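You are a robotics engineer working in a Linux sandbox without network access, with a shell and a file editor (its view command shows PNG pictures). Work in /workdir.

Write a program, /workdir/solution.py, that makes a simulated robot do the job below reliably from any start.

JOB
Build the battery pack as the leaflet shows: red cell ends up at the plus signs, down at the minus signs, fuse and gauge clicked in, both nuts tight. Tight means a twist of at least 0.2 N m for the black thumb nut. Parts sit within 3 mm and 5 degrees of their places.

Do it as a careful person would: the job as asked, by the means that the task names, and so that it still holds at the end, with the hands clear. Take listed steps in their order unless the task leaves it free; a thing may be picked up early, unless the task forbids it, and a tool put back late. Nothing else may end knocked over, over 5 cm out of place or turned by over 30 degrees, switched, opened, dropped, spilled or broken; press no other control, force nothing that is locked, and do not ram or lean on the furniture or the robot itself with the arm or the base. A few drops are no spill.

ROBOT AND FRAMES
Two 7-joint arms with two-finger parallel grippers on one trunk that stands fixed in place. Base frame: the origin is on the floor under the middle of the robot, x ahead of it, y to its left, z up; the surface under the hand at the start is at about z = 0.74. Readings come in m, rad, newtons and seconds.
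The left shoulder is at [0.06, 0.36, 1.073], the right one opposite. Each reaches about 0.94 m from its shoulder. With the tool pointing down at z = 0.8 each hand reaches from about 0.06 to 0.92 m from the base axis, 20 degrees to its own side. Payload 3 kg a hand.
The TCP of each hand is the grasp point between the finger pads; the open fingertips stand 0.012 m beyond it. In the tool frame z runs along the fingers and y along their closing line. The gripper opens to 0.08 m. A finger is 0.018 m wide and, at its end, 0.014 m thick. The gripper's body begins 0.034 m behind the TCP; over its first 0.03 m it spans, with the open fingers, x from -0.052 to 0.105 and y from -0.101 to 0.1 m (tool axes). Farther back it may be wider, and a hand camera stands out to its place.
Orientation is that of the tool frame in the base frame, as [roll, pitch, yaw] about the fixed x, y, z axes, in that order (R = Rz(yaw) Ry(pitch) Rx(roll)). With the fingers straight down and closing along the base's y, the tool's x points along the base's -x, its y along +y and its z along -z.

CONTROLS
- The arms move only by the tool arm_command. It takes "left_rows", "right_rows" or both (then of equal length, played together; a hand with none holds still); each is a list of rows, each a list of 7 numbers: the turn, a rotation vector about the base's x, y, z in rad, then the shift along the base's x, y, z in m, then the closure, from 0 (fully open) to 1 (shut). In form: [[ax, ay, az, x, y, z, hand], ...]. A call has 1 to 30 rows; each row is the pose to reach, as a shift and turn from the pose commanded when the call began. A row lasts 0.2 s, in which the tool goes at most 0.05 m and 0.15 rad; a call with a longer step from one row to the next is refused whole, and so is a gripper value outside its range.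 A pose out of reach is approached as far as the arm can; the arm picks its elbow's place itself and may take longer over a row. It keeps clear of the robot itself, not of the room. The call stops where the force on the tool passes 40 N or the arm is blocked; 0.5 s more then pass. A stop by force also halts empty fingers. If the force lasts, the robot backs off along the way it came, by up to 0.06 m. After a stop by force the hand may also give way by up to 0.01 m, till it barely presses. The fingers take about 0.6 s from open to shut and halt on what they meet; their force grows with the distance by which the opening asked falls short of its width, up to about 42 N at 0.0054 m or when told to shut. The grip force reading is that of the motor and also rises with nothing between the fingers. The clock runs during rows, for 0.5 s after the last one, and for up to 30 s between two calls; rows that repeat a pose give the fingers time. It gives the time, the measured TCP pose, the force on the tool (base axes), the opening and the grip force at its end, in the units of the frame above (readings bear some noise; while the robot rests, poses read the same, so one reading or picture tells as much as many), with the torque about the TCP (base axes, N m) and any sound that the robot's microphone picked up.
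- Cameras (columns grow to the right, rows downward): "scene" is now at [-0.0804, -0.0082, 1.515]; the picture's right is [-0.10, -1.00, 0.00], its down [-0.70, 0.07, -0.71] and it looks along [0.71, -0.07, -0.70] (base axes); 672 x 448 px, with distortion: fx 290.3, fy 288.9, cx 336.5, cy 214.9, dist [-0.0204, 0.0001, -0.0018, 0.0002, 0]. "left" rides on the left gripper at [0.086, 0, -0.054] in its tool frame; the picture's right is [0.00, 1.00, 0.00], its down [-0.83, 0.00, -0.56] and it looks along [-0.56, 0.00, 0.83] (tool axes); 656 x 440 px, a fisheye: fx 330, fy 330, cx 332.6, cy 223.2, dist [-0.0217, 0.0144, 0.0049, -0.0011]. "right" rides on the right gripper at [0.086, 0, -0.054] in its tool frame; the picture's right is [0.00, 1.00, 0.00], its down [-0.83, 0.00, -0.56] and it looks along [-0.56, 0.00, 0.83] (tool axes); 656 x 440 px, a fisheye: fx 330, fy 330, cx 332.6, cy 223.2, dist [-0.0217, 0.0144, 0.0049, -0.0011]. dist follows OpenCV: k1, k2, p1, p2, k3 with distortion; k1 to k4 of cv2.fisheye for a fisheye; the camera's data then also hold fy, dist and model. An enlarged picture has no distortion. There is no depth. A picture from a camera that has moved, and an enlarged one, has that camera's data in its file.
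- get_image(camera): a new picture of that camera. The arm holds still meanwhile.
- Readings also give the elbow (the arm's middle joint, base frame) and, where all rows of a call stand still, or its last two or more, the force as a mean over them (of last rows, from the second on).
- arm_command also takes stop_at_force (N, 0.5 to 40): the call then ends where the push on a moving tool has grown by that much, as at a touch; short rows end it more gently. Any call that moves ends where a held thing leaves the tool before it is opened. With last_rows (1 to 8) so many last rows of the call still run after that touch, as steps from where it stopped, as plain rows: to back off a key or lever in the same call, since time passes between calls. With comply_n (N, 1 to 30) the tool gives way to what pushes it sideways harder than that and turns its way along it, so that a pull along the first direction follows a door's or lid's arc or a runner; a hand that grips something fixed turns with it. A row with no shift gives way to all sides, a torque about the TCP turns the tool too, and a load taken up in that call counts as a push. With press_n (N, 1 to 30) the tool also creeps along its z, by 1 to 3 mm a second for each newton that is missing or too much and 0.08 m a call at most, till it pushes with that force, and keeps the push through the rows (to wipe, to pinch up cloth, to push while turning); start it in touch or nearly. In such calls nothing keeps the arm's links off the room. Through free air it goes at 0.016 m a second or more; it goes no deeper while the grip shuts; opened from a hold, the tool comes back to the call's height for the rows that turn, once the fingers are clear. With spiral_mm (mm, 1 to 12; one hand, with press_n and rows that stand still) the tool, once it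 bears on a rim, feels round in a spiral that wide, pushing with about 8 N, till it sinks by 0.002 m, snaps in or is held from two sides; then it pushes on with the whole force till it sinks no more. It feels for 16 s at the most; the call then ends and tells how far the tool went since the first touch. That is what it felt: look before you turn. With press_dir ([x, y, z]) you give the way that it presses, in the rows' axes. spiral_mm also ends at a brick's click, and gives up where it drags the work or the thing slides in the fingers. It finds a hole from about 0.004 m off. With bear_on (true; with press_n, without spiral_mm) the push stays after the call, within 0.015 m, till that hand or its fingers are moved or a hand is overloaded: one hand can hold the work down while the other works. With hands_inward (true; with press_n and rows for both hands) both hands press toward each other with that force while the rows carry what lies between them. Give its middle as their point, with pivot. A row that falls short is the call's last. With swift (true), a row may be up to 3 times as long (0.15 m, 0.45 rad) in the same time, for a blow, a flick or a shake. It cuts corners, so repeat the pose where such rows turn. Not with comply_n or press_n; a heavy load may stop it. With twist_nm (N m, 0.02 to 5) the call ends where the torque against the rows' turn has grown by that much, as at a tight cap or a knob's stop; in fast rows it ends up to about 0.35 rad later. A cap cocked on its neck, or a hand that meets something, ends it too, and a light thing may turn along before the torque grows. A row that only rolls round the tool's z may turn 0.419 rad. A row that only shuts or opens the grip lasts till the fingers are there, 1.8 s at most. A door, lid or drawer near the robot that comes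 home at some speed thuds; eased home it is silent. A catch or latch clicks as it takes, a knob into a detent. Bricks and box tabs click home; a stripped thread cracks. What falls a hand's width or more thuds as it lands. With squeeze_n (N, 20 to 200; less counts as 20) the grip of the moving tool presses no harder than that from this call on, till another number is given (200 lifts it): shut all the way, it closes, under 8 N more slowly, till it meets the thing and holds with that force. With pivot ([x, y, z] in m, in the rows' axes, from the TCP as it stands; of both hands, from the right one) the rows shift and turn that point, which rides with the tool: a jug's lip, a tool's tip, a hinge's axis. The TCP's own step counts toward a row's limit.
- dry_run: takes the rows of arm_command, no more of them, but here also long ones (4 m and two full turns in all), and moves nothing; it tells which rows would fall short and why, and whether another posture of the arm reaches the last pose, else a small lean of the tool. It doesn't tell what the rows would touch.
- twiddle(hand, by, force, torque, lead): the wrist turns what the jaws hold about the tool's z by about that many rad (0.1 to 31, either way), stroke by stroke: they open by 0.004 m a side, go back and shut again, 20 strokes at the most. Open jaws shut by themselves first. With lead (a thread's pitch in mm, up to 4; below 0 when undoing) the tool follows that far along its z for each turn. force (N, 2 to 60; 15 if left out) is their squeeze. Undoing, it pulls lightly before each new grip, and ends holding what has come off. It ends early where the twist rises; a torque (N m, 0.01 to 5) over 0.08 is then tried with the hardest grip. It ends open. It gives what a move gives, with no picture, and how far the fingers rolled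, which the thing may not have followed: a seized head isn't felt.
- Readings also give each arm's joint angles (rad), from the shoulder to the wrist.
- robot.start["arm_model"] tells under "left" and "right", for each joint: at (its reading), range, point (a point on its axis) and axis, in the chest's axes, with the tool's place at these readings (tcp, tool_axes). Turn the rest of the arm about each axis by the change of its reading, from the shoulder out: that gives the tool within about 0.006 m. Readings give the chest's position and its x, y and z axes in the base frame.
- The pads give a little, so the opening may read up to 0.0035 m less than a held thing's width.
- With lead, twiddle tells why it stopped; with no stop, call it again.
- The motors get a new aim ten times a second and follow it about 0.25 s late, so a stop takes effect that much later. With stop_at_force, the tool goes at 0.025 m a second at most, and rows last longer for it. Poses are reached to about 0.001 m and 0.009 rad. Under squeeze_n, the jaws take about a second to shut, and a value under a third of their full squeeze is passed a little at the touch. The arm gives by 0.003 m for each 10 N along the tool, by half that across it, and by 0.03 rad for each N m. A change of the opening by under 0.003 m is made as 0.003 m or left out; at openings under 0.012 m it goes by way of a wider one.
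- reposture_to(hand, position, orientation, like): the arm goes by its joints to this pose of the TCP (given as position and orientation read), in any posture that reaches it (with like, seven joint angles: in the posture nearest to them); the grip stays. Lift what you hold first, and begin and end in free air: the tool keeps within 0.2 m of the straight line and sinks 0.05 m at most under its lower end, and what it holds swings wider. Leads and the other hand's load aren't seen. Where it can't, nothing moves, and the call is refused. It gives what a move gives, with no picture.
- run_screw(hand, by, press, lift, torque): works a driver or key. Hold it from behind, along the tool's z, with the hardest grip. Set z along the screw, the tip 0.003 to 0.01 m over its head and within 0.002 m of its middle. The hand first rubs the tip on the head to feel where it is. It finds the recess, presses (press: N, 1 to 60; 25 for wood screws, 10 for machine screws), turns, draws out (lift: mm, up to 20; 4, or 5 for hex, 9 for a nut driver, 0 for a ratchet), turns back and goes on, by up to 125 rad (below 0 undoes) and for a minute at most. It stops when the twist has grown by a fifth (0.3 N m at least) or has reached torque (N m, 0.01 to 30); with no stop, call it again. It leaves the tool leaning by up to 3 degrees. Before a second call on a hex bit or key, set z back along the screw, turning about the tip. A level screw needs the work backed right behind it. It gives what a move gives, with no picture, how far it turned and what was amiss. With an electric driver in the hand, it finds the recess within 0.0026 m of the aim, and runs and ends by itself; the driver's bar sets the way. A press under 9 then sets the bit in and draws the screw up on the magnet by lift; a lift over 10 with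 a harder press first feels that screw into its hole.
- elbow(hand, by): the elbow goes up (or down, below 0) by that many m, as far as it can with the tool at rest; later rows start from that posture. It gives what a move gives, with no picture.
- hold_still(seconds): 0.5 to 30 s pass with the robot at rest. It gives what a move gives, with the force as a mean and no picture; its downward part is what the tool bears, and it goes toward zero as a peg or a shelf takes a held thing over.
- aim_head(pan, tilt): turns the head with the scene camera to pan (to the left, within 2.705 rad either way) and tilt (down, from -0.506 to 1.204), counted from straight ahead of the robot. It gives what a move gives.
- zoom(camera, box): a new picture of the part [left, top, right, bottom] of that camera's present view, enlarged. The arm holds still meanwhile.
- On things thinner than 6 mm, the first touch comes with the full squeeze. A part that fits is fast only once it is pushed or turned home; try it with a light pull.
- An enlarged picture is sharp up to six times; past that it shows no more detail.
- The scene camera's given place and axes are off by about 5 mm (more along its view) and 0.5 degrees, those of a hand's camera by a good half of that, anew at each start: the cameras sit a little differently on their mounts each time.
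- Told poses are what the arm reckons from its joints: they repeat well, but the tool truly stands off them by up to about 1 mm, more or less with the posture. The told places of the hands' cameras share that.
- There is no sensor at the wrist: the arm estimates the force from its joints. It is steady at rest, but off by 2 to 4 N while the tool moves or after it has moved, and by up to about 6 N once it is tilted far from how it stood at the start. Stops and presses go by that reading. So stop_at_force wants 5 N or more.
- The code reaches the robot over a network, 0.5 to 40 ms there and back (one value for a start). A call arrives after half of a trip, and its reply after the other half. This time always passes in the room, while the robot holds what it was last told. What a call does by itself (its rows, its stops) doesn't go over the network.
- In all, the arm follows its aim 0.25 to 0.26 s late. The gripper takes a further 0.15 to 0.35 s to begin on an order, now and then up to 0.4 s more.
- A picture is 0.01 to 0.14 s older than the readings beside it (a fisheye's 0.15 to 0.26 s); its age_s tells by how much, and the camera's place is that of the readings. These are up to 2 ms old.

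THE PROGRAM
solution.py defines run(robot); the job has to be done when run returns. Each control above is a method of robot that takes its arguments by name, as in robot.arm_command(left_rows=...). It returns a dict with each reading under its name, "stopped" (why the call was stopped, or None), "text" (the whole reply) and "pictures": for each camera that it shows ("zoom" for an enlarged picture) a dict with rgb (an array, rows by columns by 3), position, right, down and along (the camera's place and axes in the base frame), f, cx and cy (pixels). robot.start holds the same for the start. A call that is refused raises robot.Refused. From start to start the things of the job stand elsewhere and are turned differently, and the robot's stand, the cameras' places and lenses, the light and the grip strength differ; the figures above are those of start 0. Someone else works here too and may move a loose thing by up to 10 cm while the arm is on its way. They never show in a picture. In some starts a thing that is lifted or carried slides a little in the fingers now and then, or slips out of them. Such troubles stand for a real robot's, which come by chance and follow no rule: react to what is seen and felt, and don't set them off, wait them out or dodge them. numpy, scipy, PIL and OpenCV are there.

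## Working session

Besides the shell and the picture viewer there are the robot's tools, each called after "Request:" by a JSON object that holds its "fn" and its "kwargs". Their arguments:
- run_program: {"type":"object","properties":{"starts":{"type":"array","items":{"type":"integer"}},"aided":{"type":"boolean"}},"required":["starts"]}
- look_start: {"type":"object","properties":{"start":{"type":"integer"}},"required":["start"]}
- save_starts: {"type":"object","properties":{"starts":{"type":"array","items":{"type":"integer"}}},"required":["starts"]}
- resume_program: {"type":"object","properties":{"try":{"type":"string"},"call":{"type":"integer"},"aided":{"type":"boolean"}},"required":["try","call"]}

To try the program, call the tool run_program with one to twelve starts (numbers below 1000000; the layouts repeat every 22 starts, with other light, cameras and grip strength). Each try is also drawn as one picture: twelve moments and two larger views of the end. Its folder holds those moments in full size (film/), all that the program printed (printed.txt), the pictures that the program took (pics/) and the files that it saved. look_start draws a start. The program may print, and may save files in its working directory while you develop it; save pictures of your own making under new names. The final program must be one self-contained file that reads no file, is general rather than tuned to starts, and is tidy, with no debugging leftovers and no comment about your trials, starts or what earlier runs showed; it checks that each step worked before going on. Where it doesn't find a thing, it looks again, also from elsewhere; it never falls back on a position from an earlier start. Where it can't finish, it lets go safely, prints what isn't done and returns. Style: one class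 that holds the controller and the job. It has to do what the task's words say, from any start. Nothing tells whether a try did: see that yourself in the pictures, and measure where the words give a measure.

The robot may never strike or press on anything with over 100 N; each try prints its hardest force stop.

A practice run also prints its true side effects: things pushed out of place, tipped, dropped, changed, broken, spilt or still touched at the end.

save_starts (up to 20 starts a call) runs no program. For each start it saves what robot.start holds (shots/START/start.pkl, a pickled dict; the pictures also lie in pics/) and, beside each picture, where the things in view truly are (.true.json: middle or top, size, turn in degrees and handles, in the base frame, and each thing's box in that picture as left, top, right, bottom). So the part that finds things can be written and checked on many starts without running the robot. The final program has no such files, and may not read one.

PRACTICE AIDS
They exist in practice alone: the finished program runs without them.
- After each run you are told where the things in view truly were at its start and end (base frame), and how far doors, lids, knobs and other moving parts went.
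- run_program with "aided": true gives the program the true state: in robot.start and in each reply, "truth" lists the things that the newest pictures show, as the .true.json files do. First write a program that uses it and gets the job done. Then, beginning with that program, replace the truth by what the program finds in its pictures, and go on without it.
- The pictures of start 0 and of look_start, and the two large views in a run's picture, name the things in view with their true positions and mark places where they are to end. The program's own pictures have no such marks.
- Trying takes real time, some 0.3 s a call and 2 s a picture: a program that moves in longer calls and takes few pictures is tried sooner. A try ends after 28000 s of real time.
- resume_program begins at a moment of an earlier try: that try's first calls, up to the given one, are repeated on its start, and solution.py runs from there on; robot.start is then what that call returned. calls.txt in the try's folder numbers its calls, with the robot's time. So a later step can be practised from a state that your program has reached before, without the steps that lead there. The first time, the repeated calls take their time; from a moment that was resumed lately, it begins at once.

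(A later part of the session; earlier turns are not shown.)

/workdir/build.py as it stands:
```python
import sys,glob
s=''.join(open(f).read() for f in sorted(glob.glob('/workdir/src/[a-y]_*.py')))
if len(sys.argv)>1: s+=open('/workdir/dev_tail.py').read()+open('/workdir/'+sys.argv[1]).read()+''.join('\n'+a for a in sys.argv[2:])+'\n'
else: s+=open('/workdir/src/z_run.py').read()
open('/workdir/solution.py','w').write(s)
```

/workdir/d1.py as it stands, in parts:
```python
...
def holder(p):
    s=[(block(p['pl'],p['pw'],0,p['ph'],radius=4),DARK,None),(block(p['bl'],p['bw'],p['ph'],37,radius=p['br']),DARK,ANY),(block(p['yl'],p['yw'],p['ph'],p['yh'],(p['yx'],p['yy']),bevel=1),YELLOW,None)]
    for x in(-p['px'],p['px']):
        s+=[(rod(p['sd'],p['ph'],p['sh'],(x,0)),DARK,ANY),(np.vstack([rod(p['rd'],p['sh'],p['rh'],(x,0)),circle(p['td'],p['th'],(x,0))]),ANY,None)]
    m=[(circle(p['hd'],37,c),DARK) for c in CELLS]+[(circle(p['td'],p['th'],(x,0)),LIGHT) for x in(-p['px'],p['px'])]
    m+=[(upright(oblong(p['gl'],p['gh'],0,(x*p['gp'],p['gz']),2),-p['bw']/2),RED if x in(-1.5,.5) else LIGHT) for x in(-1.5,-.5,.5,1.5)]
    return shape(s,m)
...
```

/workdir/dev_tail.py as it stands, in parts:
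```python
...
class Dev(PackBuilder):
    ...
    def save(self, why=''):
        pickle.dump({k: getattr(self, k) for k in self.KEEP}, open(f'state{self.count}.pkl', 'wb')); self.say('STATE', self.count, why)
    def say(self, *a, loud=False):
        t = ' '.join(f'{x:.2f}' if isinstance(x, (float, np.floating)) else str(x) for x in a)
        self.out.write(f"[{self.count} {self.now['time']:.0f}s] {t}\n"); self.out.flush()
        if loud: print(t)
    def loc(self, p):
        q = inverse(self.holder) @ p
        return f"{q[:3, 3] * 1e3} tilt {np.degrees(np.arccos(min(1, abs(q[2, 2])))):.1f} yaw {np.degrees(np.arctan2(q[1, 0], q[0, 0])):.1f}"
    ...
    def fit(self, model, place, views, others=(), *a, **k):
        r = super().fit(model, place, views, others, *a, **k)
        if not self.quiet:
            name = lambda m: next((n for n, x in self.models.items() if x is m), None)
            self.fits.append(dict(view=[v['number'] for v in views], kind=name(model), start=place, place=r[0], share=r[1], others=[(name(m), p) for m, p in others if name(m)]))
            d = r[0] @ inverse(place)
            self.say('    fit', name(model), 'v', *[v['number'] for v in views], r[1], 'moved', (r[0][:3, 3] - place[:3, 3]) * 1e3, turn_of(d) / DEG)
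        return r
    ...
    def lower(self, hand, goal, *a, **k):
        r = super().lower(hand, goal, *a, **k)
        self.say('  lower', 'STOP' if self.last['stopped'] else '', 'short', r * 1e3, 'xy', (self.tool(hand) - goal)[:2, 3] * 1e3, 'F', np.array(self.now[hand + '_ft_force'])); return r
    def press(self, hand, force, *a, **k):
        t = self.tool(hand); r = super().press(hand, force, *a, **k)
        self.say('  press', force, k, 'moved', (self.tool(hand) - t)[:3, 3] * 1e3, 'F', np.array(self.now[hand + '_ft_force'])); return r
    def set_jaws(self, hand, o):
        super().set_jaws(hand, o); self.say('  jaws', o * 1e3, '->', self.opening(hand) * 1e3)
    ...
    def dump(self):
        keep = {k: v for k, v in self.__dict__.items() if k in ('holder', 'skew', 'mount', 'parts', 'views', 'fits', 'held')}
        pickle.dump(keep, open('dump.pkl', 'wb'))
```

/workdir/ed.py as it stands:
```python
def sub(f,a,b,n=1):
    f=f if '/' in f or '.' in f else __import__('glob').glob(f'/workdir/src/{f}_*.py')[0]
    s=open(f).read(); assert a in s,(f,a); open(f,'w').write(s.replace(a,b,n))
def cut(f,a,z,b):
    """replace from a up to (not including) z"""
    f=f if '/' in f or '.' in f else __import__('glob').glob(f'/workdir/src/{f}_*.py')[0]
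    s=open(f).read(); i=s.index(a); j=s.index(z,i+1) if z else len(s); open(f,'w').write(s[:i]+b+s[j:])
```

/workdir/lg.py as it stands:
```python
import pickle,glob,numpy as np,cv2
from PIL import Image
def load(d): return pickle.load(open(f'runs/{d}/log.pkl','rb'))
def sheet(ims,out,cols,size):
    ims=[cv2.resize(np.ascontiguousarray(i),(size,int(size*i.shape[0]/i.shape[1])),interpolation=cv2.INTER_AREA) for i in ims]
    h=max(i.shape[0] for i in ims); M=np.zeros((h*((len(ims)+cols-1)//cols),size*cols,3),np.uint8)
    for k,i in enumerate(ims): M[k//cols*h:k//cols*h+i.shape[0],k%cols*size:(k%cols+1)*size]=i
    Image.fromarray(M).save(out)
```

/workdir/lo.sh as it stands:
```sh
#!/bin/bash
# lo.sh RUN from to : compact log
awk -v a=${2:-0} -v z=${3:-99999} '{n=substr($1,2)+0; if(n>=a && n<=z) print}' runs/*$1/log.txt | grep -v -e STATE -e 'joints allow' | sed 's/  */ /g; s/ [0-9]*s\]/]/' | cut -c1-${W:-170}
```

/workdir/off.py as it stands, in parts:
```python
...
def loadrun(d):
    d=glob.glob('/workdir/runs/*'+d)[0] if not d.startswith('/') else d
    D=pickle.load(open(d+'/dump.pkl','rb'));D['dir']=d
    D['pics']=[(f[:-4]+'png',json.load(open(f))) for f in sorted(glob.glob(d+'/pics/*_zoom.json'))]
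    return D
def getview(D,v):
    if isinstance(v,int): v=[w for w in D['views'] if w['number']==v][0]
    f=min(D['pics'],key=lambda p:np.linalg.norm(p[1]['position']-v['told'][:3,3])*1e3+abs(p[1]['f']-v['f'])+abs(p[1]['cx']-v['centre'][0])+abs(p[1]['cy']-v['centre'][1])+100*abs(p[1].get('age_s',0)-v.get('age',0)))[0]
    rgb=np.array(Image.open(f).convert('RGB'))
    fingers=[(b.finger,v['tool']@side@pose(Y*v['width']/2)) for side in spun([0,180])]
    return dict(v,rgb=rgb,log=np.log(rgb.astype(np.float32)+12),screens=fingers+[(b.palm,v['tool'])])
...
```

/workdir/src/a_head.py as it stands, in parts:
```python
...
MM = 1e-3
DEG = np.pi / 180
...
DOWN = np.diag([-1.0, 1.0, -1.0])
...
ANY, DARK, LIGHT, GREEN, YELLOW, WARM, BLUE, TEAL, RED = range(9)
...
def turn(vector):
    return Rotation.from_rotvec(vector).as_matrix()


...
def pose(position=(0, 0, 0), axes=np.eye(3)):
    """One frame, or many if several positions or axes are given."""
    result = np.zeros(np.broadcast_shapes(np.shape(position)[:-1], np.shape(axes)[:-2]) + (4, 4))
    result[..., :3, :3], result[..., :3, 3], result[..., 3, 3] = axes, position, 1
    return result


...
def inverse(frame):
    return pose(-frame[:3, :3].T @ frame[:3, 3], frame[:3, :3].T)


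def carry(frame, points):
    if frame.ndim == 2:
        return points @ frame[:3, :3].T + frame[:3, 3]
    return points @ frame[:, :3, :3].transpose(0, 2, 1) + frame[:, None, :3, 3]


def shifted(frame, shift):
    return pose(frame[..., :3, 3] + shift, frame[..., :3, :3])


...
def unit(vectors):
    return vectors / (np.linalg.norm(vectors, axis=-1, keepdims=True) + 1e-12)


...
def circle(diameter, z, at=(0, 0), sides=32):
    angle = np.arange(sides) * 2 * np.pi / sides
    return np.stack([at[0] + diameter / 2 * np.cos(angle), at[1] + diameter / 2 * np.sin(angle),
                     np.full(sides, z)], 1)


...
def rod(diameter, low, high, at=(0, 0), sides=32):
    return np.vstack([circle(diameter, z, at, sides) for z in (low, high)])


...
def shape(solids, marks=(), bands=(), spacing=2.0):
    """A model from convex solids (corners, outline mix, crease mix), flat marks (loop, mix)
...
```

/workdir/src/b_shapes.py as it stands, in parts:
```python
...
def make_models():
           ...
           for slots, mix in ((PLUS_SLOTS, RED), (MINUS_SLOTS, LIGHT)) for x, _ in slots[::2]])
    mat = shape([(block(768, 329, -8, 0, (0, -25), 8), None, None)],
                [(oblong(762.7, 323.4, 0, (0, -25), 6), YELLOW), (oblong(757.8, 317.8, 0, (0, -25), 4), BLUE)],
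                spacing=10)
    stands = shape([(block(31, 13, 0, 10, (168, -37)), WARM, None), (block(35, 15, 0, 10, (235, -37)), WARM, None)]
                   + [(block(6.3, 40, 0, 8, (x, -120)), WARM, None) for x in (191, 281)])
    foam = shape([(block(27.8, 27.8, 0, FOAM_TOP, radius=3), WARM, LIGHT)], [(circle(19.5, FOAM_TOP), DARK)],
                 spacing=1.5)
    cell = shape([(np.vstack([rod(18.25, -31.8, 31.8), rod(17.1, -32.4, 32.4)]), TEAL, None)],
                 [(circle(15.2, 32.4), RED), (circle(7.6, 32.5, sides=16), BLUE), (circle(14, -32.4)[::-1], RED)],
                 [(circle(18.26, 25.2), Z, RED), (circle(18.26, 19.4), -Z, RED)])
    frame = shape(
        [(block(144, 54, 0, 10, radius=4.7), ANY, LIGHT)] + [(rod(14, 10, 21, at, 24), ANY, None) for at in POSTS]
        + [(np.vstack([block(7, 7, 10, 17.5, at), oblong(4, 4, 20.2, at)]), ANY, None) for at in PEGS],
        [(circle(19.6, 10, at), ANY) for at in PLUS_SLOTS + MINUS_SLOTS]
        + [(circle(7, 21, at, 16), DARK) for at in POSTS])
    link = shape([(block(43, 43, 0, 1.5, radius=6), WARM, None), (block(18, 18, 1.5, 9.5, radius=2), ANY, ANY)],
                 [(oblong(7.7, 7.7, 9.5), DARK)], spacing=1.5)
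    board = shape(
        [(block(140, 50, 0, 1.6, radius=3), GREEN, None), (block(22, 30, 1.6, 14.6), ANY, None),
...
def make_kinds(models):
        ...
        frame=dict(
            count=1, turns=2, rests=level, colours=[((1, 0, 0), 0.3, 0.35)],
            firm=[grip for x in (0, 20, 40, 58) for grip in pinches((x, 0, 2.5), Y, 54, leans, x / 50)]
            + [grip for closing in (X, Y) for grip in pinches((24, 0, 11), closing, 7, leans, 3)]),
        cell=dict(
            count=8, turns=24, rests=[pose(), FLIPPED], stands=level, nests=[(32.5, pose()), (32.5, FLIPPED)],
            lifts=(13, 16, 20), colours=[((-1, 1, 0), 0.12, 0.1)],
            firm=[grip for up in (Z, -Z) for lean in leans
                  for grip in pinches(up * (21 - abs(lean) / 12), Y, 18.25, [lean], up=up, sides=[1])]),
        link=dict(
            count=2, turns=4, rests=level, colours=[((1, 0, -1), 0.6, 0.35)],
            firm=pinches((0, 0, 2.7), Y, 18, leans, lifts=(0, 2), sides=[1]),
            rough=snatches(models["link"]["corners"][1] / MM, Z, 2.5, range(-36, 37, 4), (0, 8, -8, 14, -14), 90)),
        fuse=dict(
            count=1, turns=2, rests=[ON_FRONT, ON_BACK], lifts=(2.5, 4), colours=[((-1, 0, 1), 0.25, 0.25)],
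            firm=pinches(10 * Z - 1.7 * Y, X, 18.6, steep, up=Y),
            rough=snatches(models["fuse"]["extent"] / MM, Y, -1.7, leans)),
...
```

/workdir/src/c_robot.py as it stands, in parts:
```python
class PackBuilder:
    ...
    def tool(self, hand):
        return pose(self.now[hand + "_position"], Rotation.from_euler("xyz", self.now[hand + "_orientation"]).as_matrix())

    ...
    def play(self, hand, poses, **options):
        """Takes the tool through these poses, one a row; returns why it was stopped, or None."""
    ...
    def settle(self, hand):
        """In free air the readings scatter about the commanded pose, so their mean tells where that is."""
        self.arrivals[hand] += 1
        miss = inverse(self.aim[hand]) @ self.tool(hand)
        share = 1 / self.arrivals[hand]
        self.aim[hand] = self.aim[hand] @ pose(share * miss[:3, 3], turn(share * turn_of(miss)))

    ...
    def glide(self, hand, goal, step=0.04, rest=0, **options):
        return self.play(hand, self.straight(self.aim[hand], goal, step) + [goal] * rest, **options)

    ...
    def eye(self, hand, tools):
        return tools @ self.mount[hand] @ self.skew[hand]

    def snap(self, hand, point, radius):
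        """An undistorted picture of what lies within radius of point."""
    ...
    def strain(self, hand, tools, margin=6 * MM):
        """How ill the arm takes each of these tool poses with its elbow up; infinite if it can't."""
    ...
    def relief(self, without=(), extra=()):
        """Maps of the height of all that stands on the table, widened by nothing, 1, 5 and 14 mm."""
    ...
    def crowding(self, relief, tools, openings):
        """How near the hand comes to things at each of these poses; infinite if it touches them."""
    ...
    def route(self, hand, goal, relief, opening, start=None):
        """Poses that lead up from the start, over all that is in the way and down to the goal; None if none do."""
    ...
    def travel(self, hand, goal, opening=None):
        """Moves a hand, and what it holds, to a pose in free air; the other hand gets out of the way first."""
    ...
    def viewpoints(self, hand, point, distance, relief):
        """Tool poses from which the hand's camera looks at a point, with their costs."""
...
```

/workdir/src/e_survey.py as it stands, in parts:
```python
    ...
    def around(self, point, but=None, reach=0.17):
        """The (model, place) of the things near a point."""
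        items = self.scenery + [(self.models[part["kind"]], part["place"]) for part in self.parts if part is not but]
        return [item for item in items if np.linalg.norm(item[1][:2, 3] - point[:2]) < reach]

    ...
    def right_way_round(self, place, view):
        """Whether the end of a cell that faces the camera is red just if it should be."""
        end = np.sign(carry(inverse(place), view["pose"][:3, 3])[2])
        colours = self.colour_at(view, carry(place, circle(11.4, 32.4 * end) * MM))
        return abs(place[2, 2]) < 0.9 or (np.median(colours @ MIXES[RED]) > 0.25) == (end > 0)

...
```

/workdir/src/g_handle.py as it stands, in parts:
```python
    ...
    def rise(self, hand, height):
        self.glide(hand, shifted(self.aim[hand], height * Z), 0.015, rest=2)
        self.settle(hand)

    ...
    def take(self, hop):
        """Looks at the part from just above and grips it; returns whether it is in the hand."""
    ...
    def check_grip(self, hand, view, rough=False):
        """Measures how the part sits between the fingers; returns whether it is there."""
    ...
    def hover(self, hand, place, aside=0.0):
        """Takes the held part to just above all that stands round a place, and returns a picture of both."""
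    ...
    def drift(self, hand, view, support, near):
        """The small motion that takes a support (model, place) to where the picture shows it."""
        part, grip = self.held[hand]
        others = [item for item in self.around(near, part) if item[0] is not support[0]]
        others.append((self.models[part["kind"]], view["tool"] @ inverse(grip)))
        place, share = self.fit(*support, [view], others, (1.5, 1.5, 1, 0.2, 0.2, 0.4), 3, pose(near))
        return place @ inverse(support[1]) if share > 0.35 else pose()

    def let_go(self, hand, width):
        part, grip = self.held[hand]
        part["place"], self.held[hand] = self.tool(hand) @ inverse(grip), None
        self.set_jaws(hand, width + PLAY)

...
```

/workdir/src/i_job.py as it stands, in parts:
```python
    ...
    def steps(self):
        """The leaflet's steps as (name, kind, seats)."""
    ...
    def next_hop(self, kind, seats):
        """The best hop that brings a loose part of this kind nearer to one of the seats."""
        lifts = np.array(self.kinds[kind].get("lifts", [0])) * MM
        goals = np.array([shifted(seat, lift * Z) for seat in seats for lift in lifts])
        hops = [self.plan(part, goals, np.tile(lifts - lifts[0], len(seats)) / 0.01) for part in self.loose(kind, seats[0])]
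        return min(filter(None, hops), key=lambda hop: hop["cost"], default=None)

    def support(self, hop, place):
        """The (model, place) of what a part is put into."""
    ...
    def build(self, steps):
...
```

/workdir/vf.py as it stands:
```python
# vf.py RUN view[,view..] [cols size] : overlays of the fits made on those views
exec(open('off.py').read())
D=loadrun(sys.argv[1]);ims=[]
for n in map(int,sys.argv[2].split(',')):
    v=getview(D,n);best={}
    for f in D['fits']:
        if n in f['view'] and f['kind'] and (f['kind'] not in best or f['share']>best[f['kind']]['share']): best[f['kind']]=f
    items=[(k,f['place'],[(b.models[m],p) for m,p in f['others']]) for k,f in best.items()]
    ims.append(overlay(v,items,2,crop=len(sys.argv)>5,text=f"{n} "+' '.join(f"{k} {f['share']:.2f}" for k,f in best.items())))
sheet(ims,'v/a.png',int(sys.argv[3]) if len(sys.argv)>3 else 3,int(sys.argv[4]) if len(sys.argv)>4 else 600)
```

```bash
cd /workdir; export OMP_NUM_THREADS=1; python - <<'EOF'
from ed import *
cut('b','    cell = shape(','    frame = shape(','''    cell = shape([(np.vstack([rod(18.4, -31.8, 31.3), rod(17, -32.5, 32)]), TEAL, None)],
                 [(circle(15.2, 32), RED), (circle(7.4, 32.05, sides=16), BLUE), (circle(14, -32.5)[::-1], RED)],
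                 [(circle(18.41, 26), Z, RED), (circle(18.41, 21), -Z, RED)])
''')
sub('b','Y, 18.25, [lean]','Y, 18.4, [lean]')
cut('b','SEATS =','\nPLAY','''SEATS = dict(cell=38.4, frame=59.5, link=71, board=80.6, fuse=91.2, gauge=91.2, hood=73, nut=105)
''')
sub('e','circle(11.4, 32.4 * end)','circle(11.4, 32.2 * end)')
sub('g','''    def let_go(self''','''    def touch(self, point, hands):
        """Sets the shut fingertips on a point from above; returns the hand and how far above the point they are."""
        yaw, pitch = (grid.ravel() for grid in np.meshgrid(np.arange(-180, 180, 15) * DEG, np.arange(-32, 33, 4) * DEG))
        tools = pose(axes=turn(np.outer(yaw, Z)) @ turn(np.outer(pitch, Y)) @ DOWN)
        tips = carry(tools, np.array([[-6.5, 0, 12], [6.5, 0, 12]]) * MM)
        tools = shifted(tools, point - np.where((abs(pitch) < 0.05)[:, None], tips.mean(1), tips[
            np.arange(len(tips)), tips[..., 2].argmin(1)]))
        cost = self.crowding(self.relief(), shifted(tools, 3 * MM * Z), np.zeros(len(tools))) + (pitch / 0.3) ** 2
        costs = np.array([cost + self.strain(hand, tools) for hand in hands])
        side, best = np.unravel_index(costs.argmin(), costs.shape)
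        if not np.isfinite(costs.min()):
            raise RuntimeError("no finger reaches there")
        self.travel(hands[side], shifted(tools[best], 0.02 * Z), 0.0)
        return hands[side], self.lower(hands[side], shifted(tools[best], -8 * MM * Z), 1.5 * MM, 5) - 8 * MM

    def let_go(self''')
EOF
cat > t3.py <<'EOF'
def run(robot):
    b=Dev(robot,'/workdir/runs/009_start8/state210.pkl')
    try:
        S=b.steps()
        for k,top in((5,12.4),(6,13.1)):
            b.build(S[k:k+1])
            part=[p for p in b.parts if p['kind']==S[k][1]][0]
            b.save('push')
            hand,h=b.touch(carry(part['place'],top*MM*Z),list(b.SIDES))
            for f in (8,15,25): b.press(hand,f)
            b.rise(hand,0.045); b.set_jaws(hand,0.04)
            v=b.snap(hand,part['place'][:3,3],0.03)
            part['place'],m=b.fit(b.models[S[k][1]],part['place'],[v],b.around(part['place'][:3,3],part),(2,2,4,3,3,3)); b.say(b.loc(part['place']))
        b.build(S[7:8])
    except Exception: traceback.print_exc()
    b.save('end'); b.dump(); b.say('real',time.time()-b.t0,loud=True)
EOF
python build.py t3.py; tail -2 runs/009_start8/calls.txt | cut -c1-200
```

```text
209 403.0 s arm_command
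210 403.0 s zoom
```

Request:
{"fn": "resume_program", "kwargs": {"try": "009_start8", "call": 210}}

```text
start 8: the program ran to its end; ended at 664 s after 112 calls; force stops 0; side effects: none; picture: runs/010_start8/film.png
truly, at the start (base frame, m): pack cell middle [0.488, 0.271, 0.78], turned 107.0 degrees; pack cell middle [0.55, 0.231, 0.78], turned -90.0 degrees; pack cell middle [0.55, 0.177, 0.78], turned -90.0 degrees; pack cell middle [0.566, 0.097, 0.78], turned 4.0 degrees; pack cell middle [0.612, 0.285, 0.78], turned -90.0 degrees; pack cell middle [0.612, 0.231, 0.78], turned -90.0 degrees; pack cell middle [0.637, 0.164, 0.78], turned 173.0 degrees; pack cell middle [0.612, 0.123, 0.78], turned -90.0 degrees; cell frame middle [0.708, 0.204, 0.758], turned -90.0 degrees; link plate middle [0.585, 0.033, 0.753], turned -42.0 degrees; link plate middle [0.756, 0.071, 0.753], turned -91.0 degrees; protection board middle [0.532, -0.405, 0.758], turned 68.0 degrees; pack hood middle [0.728, -0.285, 0.764], turned -90.0 degrees; pack fuse middle [0.65, -0.25, 0.751], turned 49.0 degrees; gauge module middle [0.702, -0.393, 0.754], turned 70.0 degrees; black thumb nut middle [0.627, -0.329, 0.756], turned 28.0 degrees
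truly, at the end (base frame, m): pack cell middle [0.663, -0.014, 0.786], turned 92.0 degrees; pack cell middle [0.687, -0.086, 0.786], turned -104.0 degrees; pack cell middle [0.663, -0.038, 0.786], turned -105.0 degrees; pack cell middle [0.687, -0.062, 0.786], turned -11.0 degrees; pack cell middle [0.663, -0.086, 0.786], turned -60.0 degrees; pack cell middle [0.687, -0.014, 0.786], turned -135.0 degrees; pack cell middle [0.663, -0.062, 0.786], turned 159.0 degrees; pack cell middle [0.687, -0.038, 0.786], turned -105.0 degrees; cell frame middle [0.676, -0.05, 0.818], turned 90.0 degrees; link plate middle [0.675, -0.026, 0.824], turned 90.0 degrees; link plate middle [0.675, -0.074, 0.824], turned -90.0 degrees; protection board middle [0.676, -0.05, 0.836], turned -90.0 degrees; pack hood middle [0.728, -0.285, 0.764], turned -90.0 degrees; pack fuse middle [0.584, -0.016, 0.751], turned 129.0 degrees; gauge module middle [0.583, -0.123, 0.754], turned -30.0 degrees; black thumb nut middle [0.627, -0.329, 0.756], turned 28.0 degrees
FORGET gauge [ 70.3 -90.3   7.1] tilt 88.5 yaw 60.5
  now gauge [ 69.8 -90.1   7.2] tilt 89.5 yaw 60.4 missing []
FORGET gauge [ 69.8 -90.1   7.2] tilt 89.5 yaw 60.4
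  now gauge [ 70.2 -89.9   6.9] tilt 89.9 yaw 60.4 missing []
FORGET gauge [ 70.2 -89.9   6.9] tilt 89.9 yaw 60.4
  now gauge [ 70.  -89.6   6.4] tilt 89.9 yaw 60.3 missing []
FORGET gauge [ 70.  -89.6   6.4] tilt 89.9 yaw 60.3
  now gauge [ 70.2 -89.9   6.8] tilt 88.6 yaw 60.2 missing []
FORGET gauge [ 70.2 -89.9   6.8] tilt 88.6 yaw 60.2
  now gauge [ 69.7 -90.2   7.8] tilt 88.1 yaw 61.0 missing []
Traceback (most recent call last):
  File "solution.py", line 1398, in run
    hand,h=b.touch(carry(part['place'],top*MM*Z),list(b.SIDES))
           ~~~~~~~^^^^^^^^^^^^^^^^^^^^^^^^^^^^^^^^^^^^^^^^^^^^^
  File "solution.py", line 1201, in touch
    raise RuntimeError("no finger reaches there")
RuntimeError: no finger reaches there
real 240.87
```

```bash
cd /workdir; export OMP_NUM_THREADS=1; ./lo.sh 010_start8 0 290 | awk '!/fit (fuse|gauge)/ || !s[$1]++'
```

```text
[210] HOP fuse right stage rough cost 5.42 lean 8 7 from [197.6 -26.1 3.4] tilt 89.5 yaw 138.7 real 3
[212] fit fuse v 212 0.62 moved [-0.2 -0.4 0. ] [ 0. -0. -0.6]
[214] lower short -0.28 xy [ 0. -0.2] F [ 0.4 -0.7 0.6]
[215] lower short 1.12 xy [ 0.2 -0.5] F [ 1.6 -0.4 3.5]
[217] jaws 0.00 -> 20.90
[219] fit fuse v 219 0.44 moved [ 1.8 1.4 -0.4] [ 2.1 5.2 -7.3]
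[221] reply: stopped in row 6 (right hand): the force on the tool changed by as much as was asked; the commanded pose now lies on the row's line, as far along as t {'stop
[221] lower STOP short 6.81 xy [ 0.2 -0.2] F [ 0.8 0. -0.5]
[222] jaws 33.10 -> 32.80
[224] fit fuse v 224 0.81 moved [-0.2 0.4 0.2] [-0.9 -1.4 -2.3]
[224] ended [ 69.1 -86.7 4.2] tilt 89.2 yaw 44.6 
[224] HOP fuse left goal cost 2.27 lean 39 50 from [ 69.1 -86.7 4.2] tilt 89.2 yaw 44.6 real 21
[227] fit fuse v 227 0.53 moved [ 1. 1. -0.] [ 0. -0. 0.3]
[229] lower short -0.15 xy [ 0.1 -0.1] F [ 0.1 -1.4 0.5]
[230] lower short 1.45 xy [ 0.1 -0.2] F [ 1.3 -2.4 2.9]
[232] jaws 0.00 -> 18.00
[234] fit fuse v 234 0.60 moved [ 0.1 -0.6 0.6] [-0.6 2.1 -0.5]
[234] fit board v 234 0.72 moved [ 0.9 -0. 0.1] [-0. -0. -0.1]
[236] reply: stopped in row 12 (left hand): the force on the tool changed by as much as was asked; the commanded pose now lies on the row's line, as far along as t {'stop
[236] lower STOP short 5.02 xy [-0.6 -0.4] F [-1.4 -1.3 3.7]
[237] reply: stopped in row 3 (left hand): it sank and bears again, or is held from two sides; the commanded pose is now the measured one {'the left tool went since the f
[237] press 8 {'spiral_mm': 3} moved [ -5.2 4. -11.2] F [ 0.2 -2. 2.4]
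[238] jaws 26.60 -> 27.00
[240] fit fuse v 240 0.20 moved [-1.7 -0.2 0.7] [0.4 0.1 2. ]
[240] ended [-37.6 -14.7 91.2] tilt 0.3 yaw 180.0 built
[243] lower short 0.55 xy [ 0.4 -0. ] F [1.4 0.7 0.4]
[244] press 8 {} moved [ 0.2 0.3 -3.8] F [0.2 0.6 6.6]
[245] press 15 {} moved [0.4 0.3 0. ] F [-1.7 -1.3 14.9]
[246] press 25 {} moved [ 0.1 0.2 -0.1] F [-5.5 -3.6 24.2]
[248] jaws 40.00 -> 40.00
[249] fit fuse v 249 0.14 moved [0.6 0.6 0.6] [-1.4 2. 0.5]
[249] [-38.2 -14.1 91.8] tilt 2.2 yaw -179.5
[249] HOP gauge right stage cost 8.96 lean 16 15 from [341.4 24.7 7.1] tilt 89.5 yaw 159.8 real 98
[251] fit gauge v 251 0.69 moved [ 0.3 -0.3 0. ] [-0. 0. -0.1]
[253] lower short -0.43 xy [-0.1 0.6] F [1.3 0.3 0.1]
[254] lower short -0.13 xy [-0. 0.2] F [2.2 1. 0. ]
[255] jaws 0.00 -> 27.00
[257] fit gauge v 257 0.86 moved [ 0.9 0.7 -0.1] [-0.1 0. -0.3]
[259] reply: stopped in row 8 (right hand): the force on the tool changed by as much as was asked; the commanded pose now lies on the row's line, as far along as t {'stop
[259] lower STOP short 4.20 xy [0.3 0.1] F [0.9 0.8 1.3]
[260] jaws 36.00 -> 36.00
[262] fit gauge v 262 0.72 moved [-0.6 -0.3 0.4] [-1. 0.8 0.5]
[262] ended [ 70.3 -90.3 7.1] tilt 88.5 yaw 60.5 
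[262] HOP gauge left nest cost 4.29 lean 43 45 from [ 70.3 -90.3 7.1] tilt 88.5 yaw 60.5 real 116
[265] fit gauge v 265 0.51 moved [-0.7 0.3 -0. ] [0. 0. 0.1]
[265] FORGET gauge [ 70.3 -90.3 7.1] tilt 88.5 yaw 60.5
[274] study gauge [ 69.8 -90.1 7.2] tilt 89.5 yaw 60.4 0.60
[274] now gauge [ 69.8 -90.1 7.2] tilt 89.5 yaw 60.4 missing []
[274] ended [ 70.3 -90.3 7.1] tilt 88.5 yaw 60.5 
[274] HOP gauge left nest cost 4.31 lean 45 45 from [ 69.8 -90.1 7.2] tilt 89.5 yaw 60.4 real 139
[277] fit gauge v 277 0.60 moved [-0.7 0.1 -0. ] [-0. 0. 0.1]
[277] FORGET gauge [ 69.8 -90.1 7.2] tilt 89.5 yaw 60.4
[286] study gauge [ 70.2 -89.9 6.9] tilt 89.9 yaw 60.4 0.65
[286] now gauge [ 70.2 -89.9 6.9] tilt 89.9 yaw 60.4 missing []
[286] ended [ 69.8 -90.1 7.2] tilt 89.5 yaw 60.4 
[286] HOP gauge left nest cost 4.30 lean 45 45 from [ 70.2 -89.9 6.9] tilt 89.9 yaw 60.4 real 164
[289] fit gauge v 289 0.58 moved [-1.1 0.4 -0. ] [ 0. -0. 0.1]
[289] FORGET gauge [ 70.2 -89.9 6.9] tilt 89.9 yaw 60.4
```

```bash
cd /workdir; export OMP_NUM_THREADS=1; sed -i "s/if reply.get('stopped') and 'stop_at_force' not in arguments or extra: .*/extra.pop('stop', 0); extra = {k: v for k, v in extra.items() if not k.startswith(('stop', 'the left tool', 'the right tool'))}\n        if reply.get('stopped') and 'stop_at_force' not in arguments or extra: self.say('  reply:', str(reply.get('stopped')).split('): ')[-1].split(';')[0][:120], str(extra)[:300])/" dev_tail.py; python vf.py 010_start8 219,227,234,240,257,265 3 620
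```

```text
(no output)
```

View /workdir/v/a.png

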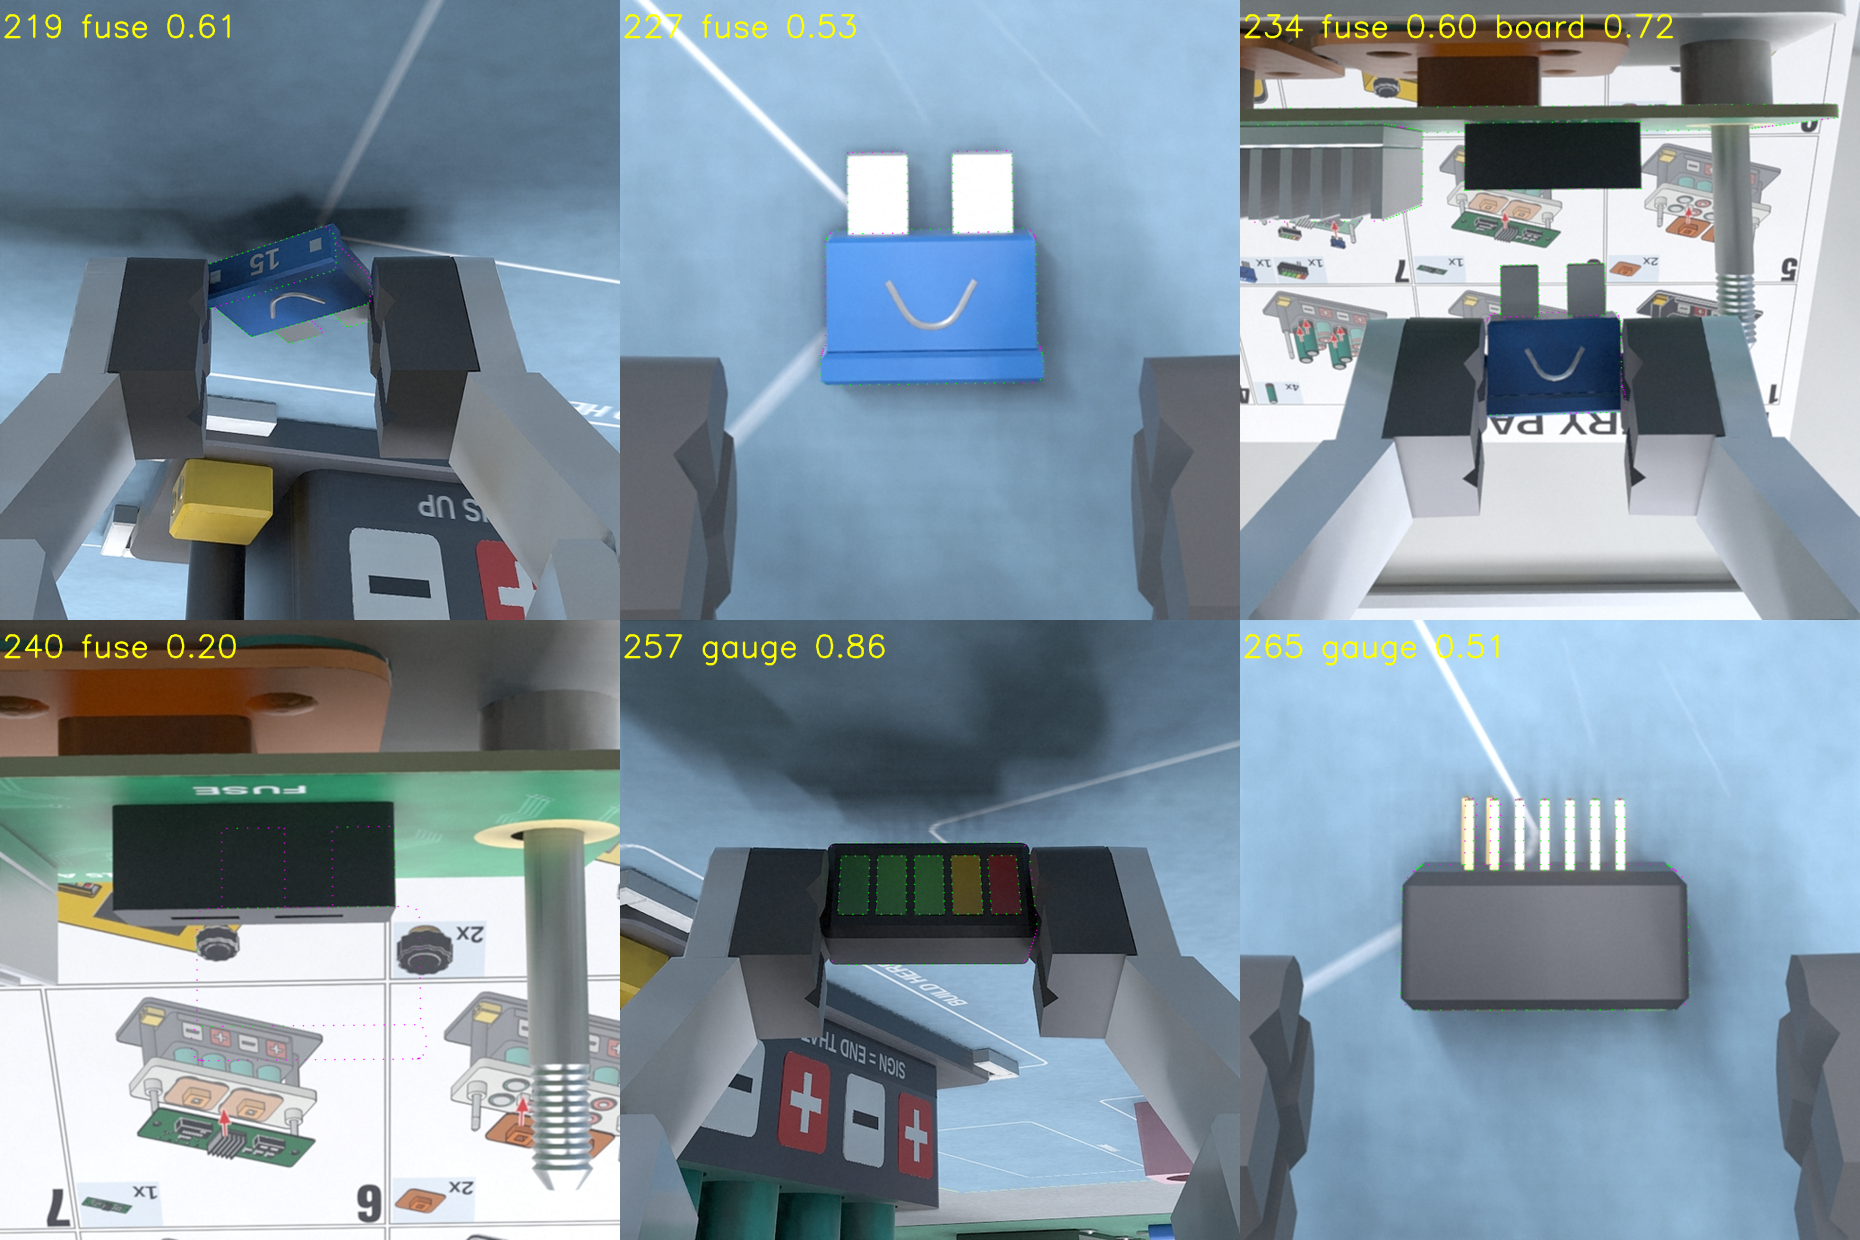

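```bash
cd /workdir; export OMP_NUM_THREADS=1; sed -n '224,226p' runs/010_start8/calls.txt; cat > t4.py <<'EOF'
def run(robot):
    b=Dev(robot,'/workdir/runs/010_start8/state224.pkl')
    try:
        name,kind,seats=b.steps()[5]
        hop=b.next_hop(kind,seats);hand=hop['hand'];part=hop['part']
        place=hop["put"] @ inverse(hop["take"]) @ part["place"];place[2,3]=seats[0][2,3]
        b.take(hop)
        view,h=b.hover(hand,place);b.check_grip(hand,view)
        true=b.drift(hand,view,b.support(hop,place),place[:3,3])@place
        grip=b.held[hand][1];tool=true@grip
        b.glide(hand,shifted(tool,9*MM*Z),0.005,rest=2);b.settle(hand)
        b.save('over')
        other='right'
        def side():
            b.snap(other,true[:3,3]+3*MM*Z,0.02)
        tools,cost=b.viewpoints(other,true[:3,3],0.30,b.relief())
        cost+=6*np.linalg.norm(unit(true[:3,3]-b.eye(other,tools)[:,:3,3])-unit(np.array((0,1,-0.5))),axis=1)
        g=tools[cost.argmin()]
        b.play(other,b.route(other,g,b.relief(),0.08)+[g]*2);side()
        def tip():
            return (inverse(b.holder)@np.append(carry(b.tool(hand)@inverse(grip),-6.9*MM*Z)-true[:3,3],0))[:3]*1e3
        for dy in (0,-.4,.4,-.8,.8,-1.2,1.2,-1.6,1.6):
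            t=shifted(tool,dy*MM*b.holder[:3,1])
            b.glide(hand,shifted(t,9*MM*Z),rest=1)
            b.glide(hand,shifted(t,2*MM*Z),0.7*MM,stop_at_force=5)
            b.say('peck',dy,tip(),'stop' if b.last['stopped'] else '','F',np.array(b.now[hand+'_ft_force']))
            if dy==0 or tip()[2]<-2: side()
            if tip()[2]<-2: break
            b.glide(hand,shifted(b.aim[hand],2.5*MM*Z))
        b.save('in')
    except Exception: traceback.print_exc()
    b.save('end'); b.dump(); b.say('real',time.time()-b.t0,loud=True)
EOF
python build.py t4.py
```

```text
224 425.8 s zoom
225 429.5 s arm_command
226 434.7 s arm_command
```

Request:
{"fn": "resume_program", "kwargs": {"try": "010_start8", "call": 224}}

```text
start 8: the program ran to its end; ended at 484 s after 41 calls; force stops 0; side effects: pack fuse is still touched; picture: runs/011_start8/film.png
truly, at the start (base frame, m): pack cell middle [0.488, 0.271, 0.78], turned 107.0 degrees; pack cell middle [0.55, 0.231, 0.78], turned -90.0 degrees; pack cell middle [0.55, 0.177, 0.78], turned -90.0 degrees; pack cell middle [0.566, 0.097, 0.78], turned 4.0 degrees; pack cell middle [0.612, 0.285, 0.78], turned -90.0 degrees; pack cell middle [0.612, 0.231, 0.78], turned -90.0 degrees; pack cell middle [0.637, 0.164, 0.78], turned 173.0 degrees; pack cell middle [0.612, 0.123, 0.78], turned -90.0 degrees; cell frame middle [0.708, 0.204, 0.758], turned -90.0 degrees; link plate middle [0.585, 0.033, 0.753], turned -42.0 degrees; link plate middle [0.756, 0.071, 0.753], turned -91.0 degrees; protection board middle [0.532, -0.405, 0.758], turned 68.0 degrees; pack hood middle [0.728, -0.285, 0.764], turned -90.0 degrees; pack fuse middle [0.65, -0.25, 0.751], turned 49.0 degrees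; gauge module middle [0.702, -0.393, 0.754], turned 70.0 degrees; black thumb nut middle [0.627, -0.329, 0.756], turned 28.0 degrees
truly, at the end (base frame, m): pack cell middle [0.663, -0.014, 0.786], turned 92.0 degrees; pack cell middle [0.664, -0.038, 0.786], turned -105.0 degrees; pack cell middle [0.663, -0.086, 0.786], turned -60.0 degrees; pack cell middle [0.663, -0.062, 0.786], turned 159.0 degrees; cell frame middle [0.675, -0.05, 0.818], turned 90.0 degrees; link plate middle [0.675, -0.026, 0.824], turned 90.0 degrees; link plate middle [0.675, -0.074, 0.824], turned -90.0 degrees; protection board middle [0.676, -0.049, 0.836], turned -90.0 degrees; pack hood middle [0.728, -0.285, 0.764], turned -90.0 degrees; pack fuse middle [0.667, -0.014, 0.852], turned 92.0 degrees; gauge module middle [0.702, -0.393, 0.754], turned 70.0 degrees; black thumb nut middle [0.627, -0.329, 0.756], turned 28.0 degrees; black thumb nut middle [0.727, -0.444, 0.749], turned -111.0 degrees; cell cradle middle [0.675, -0.05, 0.806], turned -90.0 degrees; pack kit board middle [0.65, -0.05, 0.755], turned -90.0 degrees; battery pack leaflet middle [0.958, -0.09, 0.873], turned -89.0 degrees
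real 83.94
```

```bash
cd /workdir; ./lo.sh 011_start8; cat > vp.py <<'EOF'
# vp.py RUN n,n,.. cols size : raw pictures by view number (or 'lastK')
exec(open('off.py').read())
D=loadrun(sys.argv[1]);a=sys.argv[2]
N=[v['number'] for v in D['views']][-int(a[4:]):] if a.startswith('last') else list(map(int,a.split(',')))
ims=[]
for n in N:
    im=(255*(getview(D,n)['rgb']/255.)**.7).astype(np.uint8);cv2.putText(im,str(n),(5,40),0,1.3,(255,255,0),2);ims.append(im)
sheet(ims,'v/a.png',int(sys.argv[3]),int(sys.argv[4]))
EOF
python vp.py 011_start8 last3 3 520
```

```text
[227] fit fuse v 227 0.42 moved [ 0.8 1.1 -0. ] [-0. 0. 0.2]
[229] lower short 0.34 xy [-0.4 0.1] F [ 1. -2.3 0.5]
[230] lower short 1.24 xy [ 0.4 -0.1] F [ 0.6 -1.5 3.9]
[232] jaws 0.00 -> 18.00
[234] fit fuse v 234 0.68 moved [ 0.9 -0.2 0.5] [ 0.9 2.6 -0.1]
[234] fit board v 234 0.72 moved [1. 0.2 0. ] [-0. 0. -0.1]
[239] peck 0 [ 0.4 -0. 1. ] stop F [ 1. -2.7 2.1]
[243] peck -0.40 [ 0.1 -0.6 1. ] stop F [ 0. -1.5 3.2]
[246] peck 0.40 [-0.6 0.4 1.2] stop F [-0.5 -2.7 2.2]
[249] peck -0.80 [ 0.5 -1. 0.8] stop F [-0.5 -2. 2.4]
[252] peck 0.80 [-0.3 0.8 1.2] stop F [ 0.4 -1.1 1. ]
[255] peck -1.20 [ 0.6 -1.2 0.5] stop F [-0.4 -2.6 2.4]
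[258] peck 1.20 [-0.3 0.8 1.2] stop F [ 0.1 -1.3 1. ]
[261] peck -1.60 [ 1. -1.2 -0.4] stop F [ 0.2 -1.6 3. ]
[264] peck 1.60 [-0.9 1.4 1.3] stop F [-0.1 0.1 1.9]
[265] real 83.94
```

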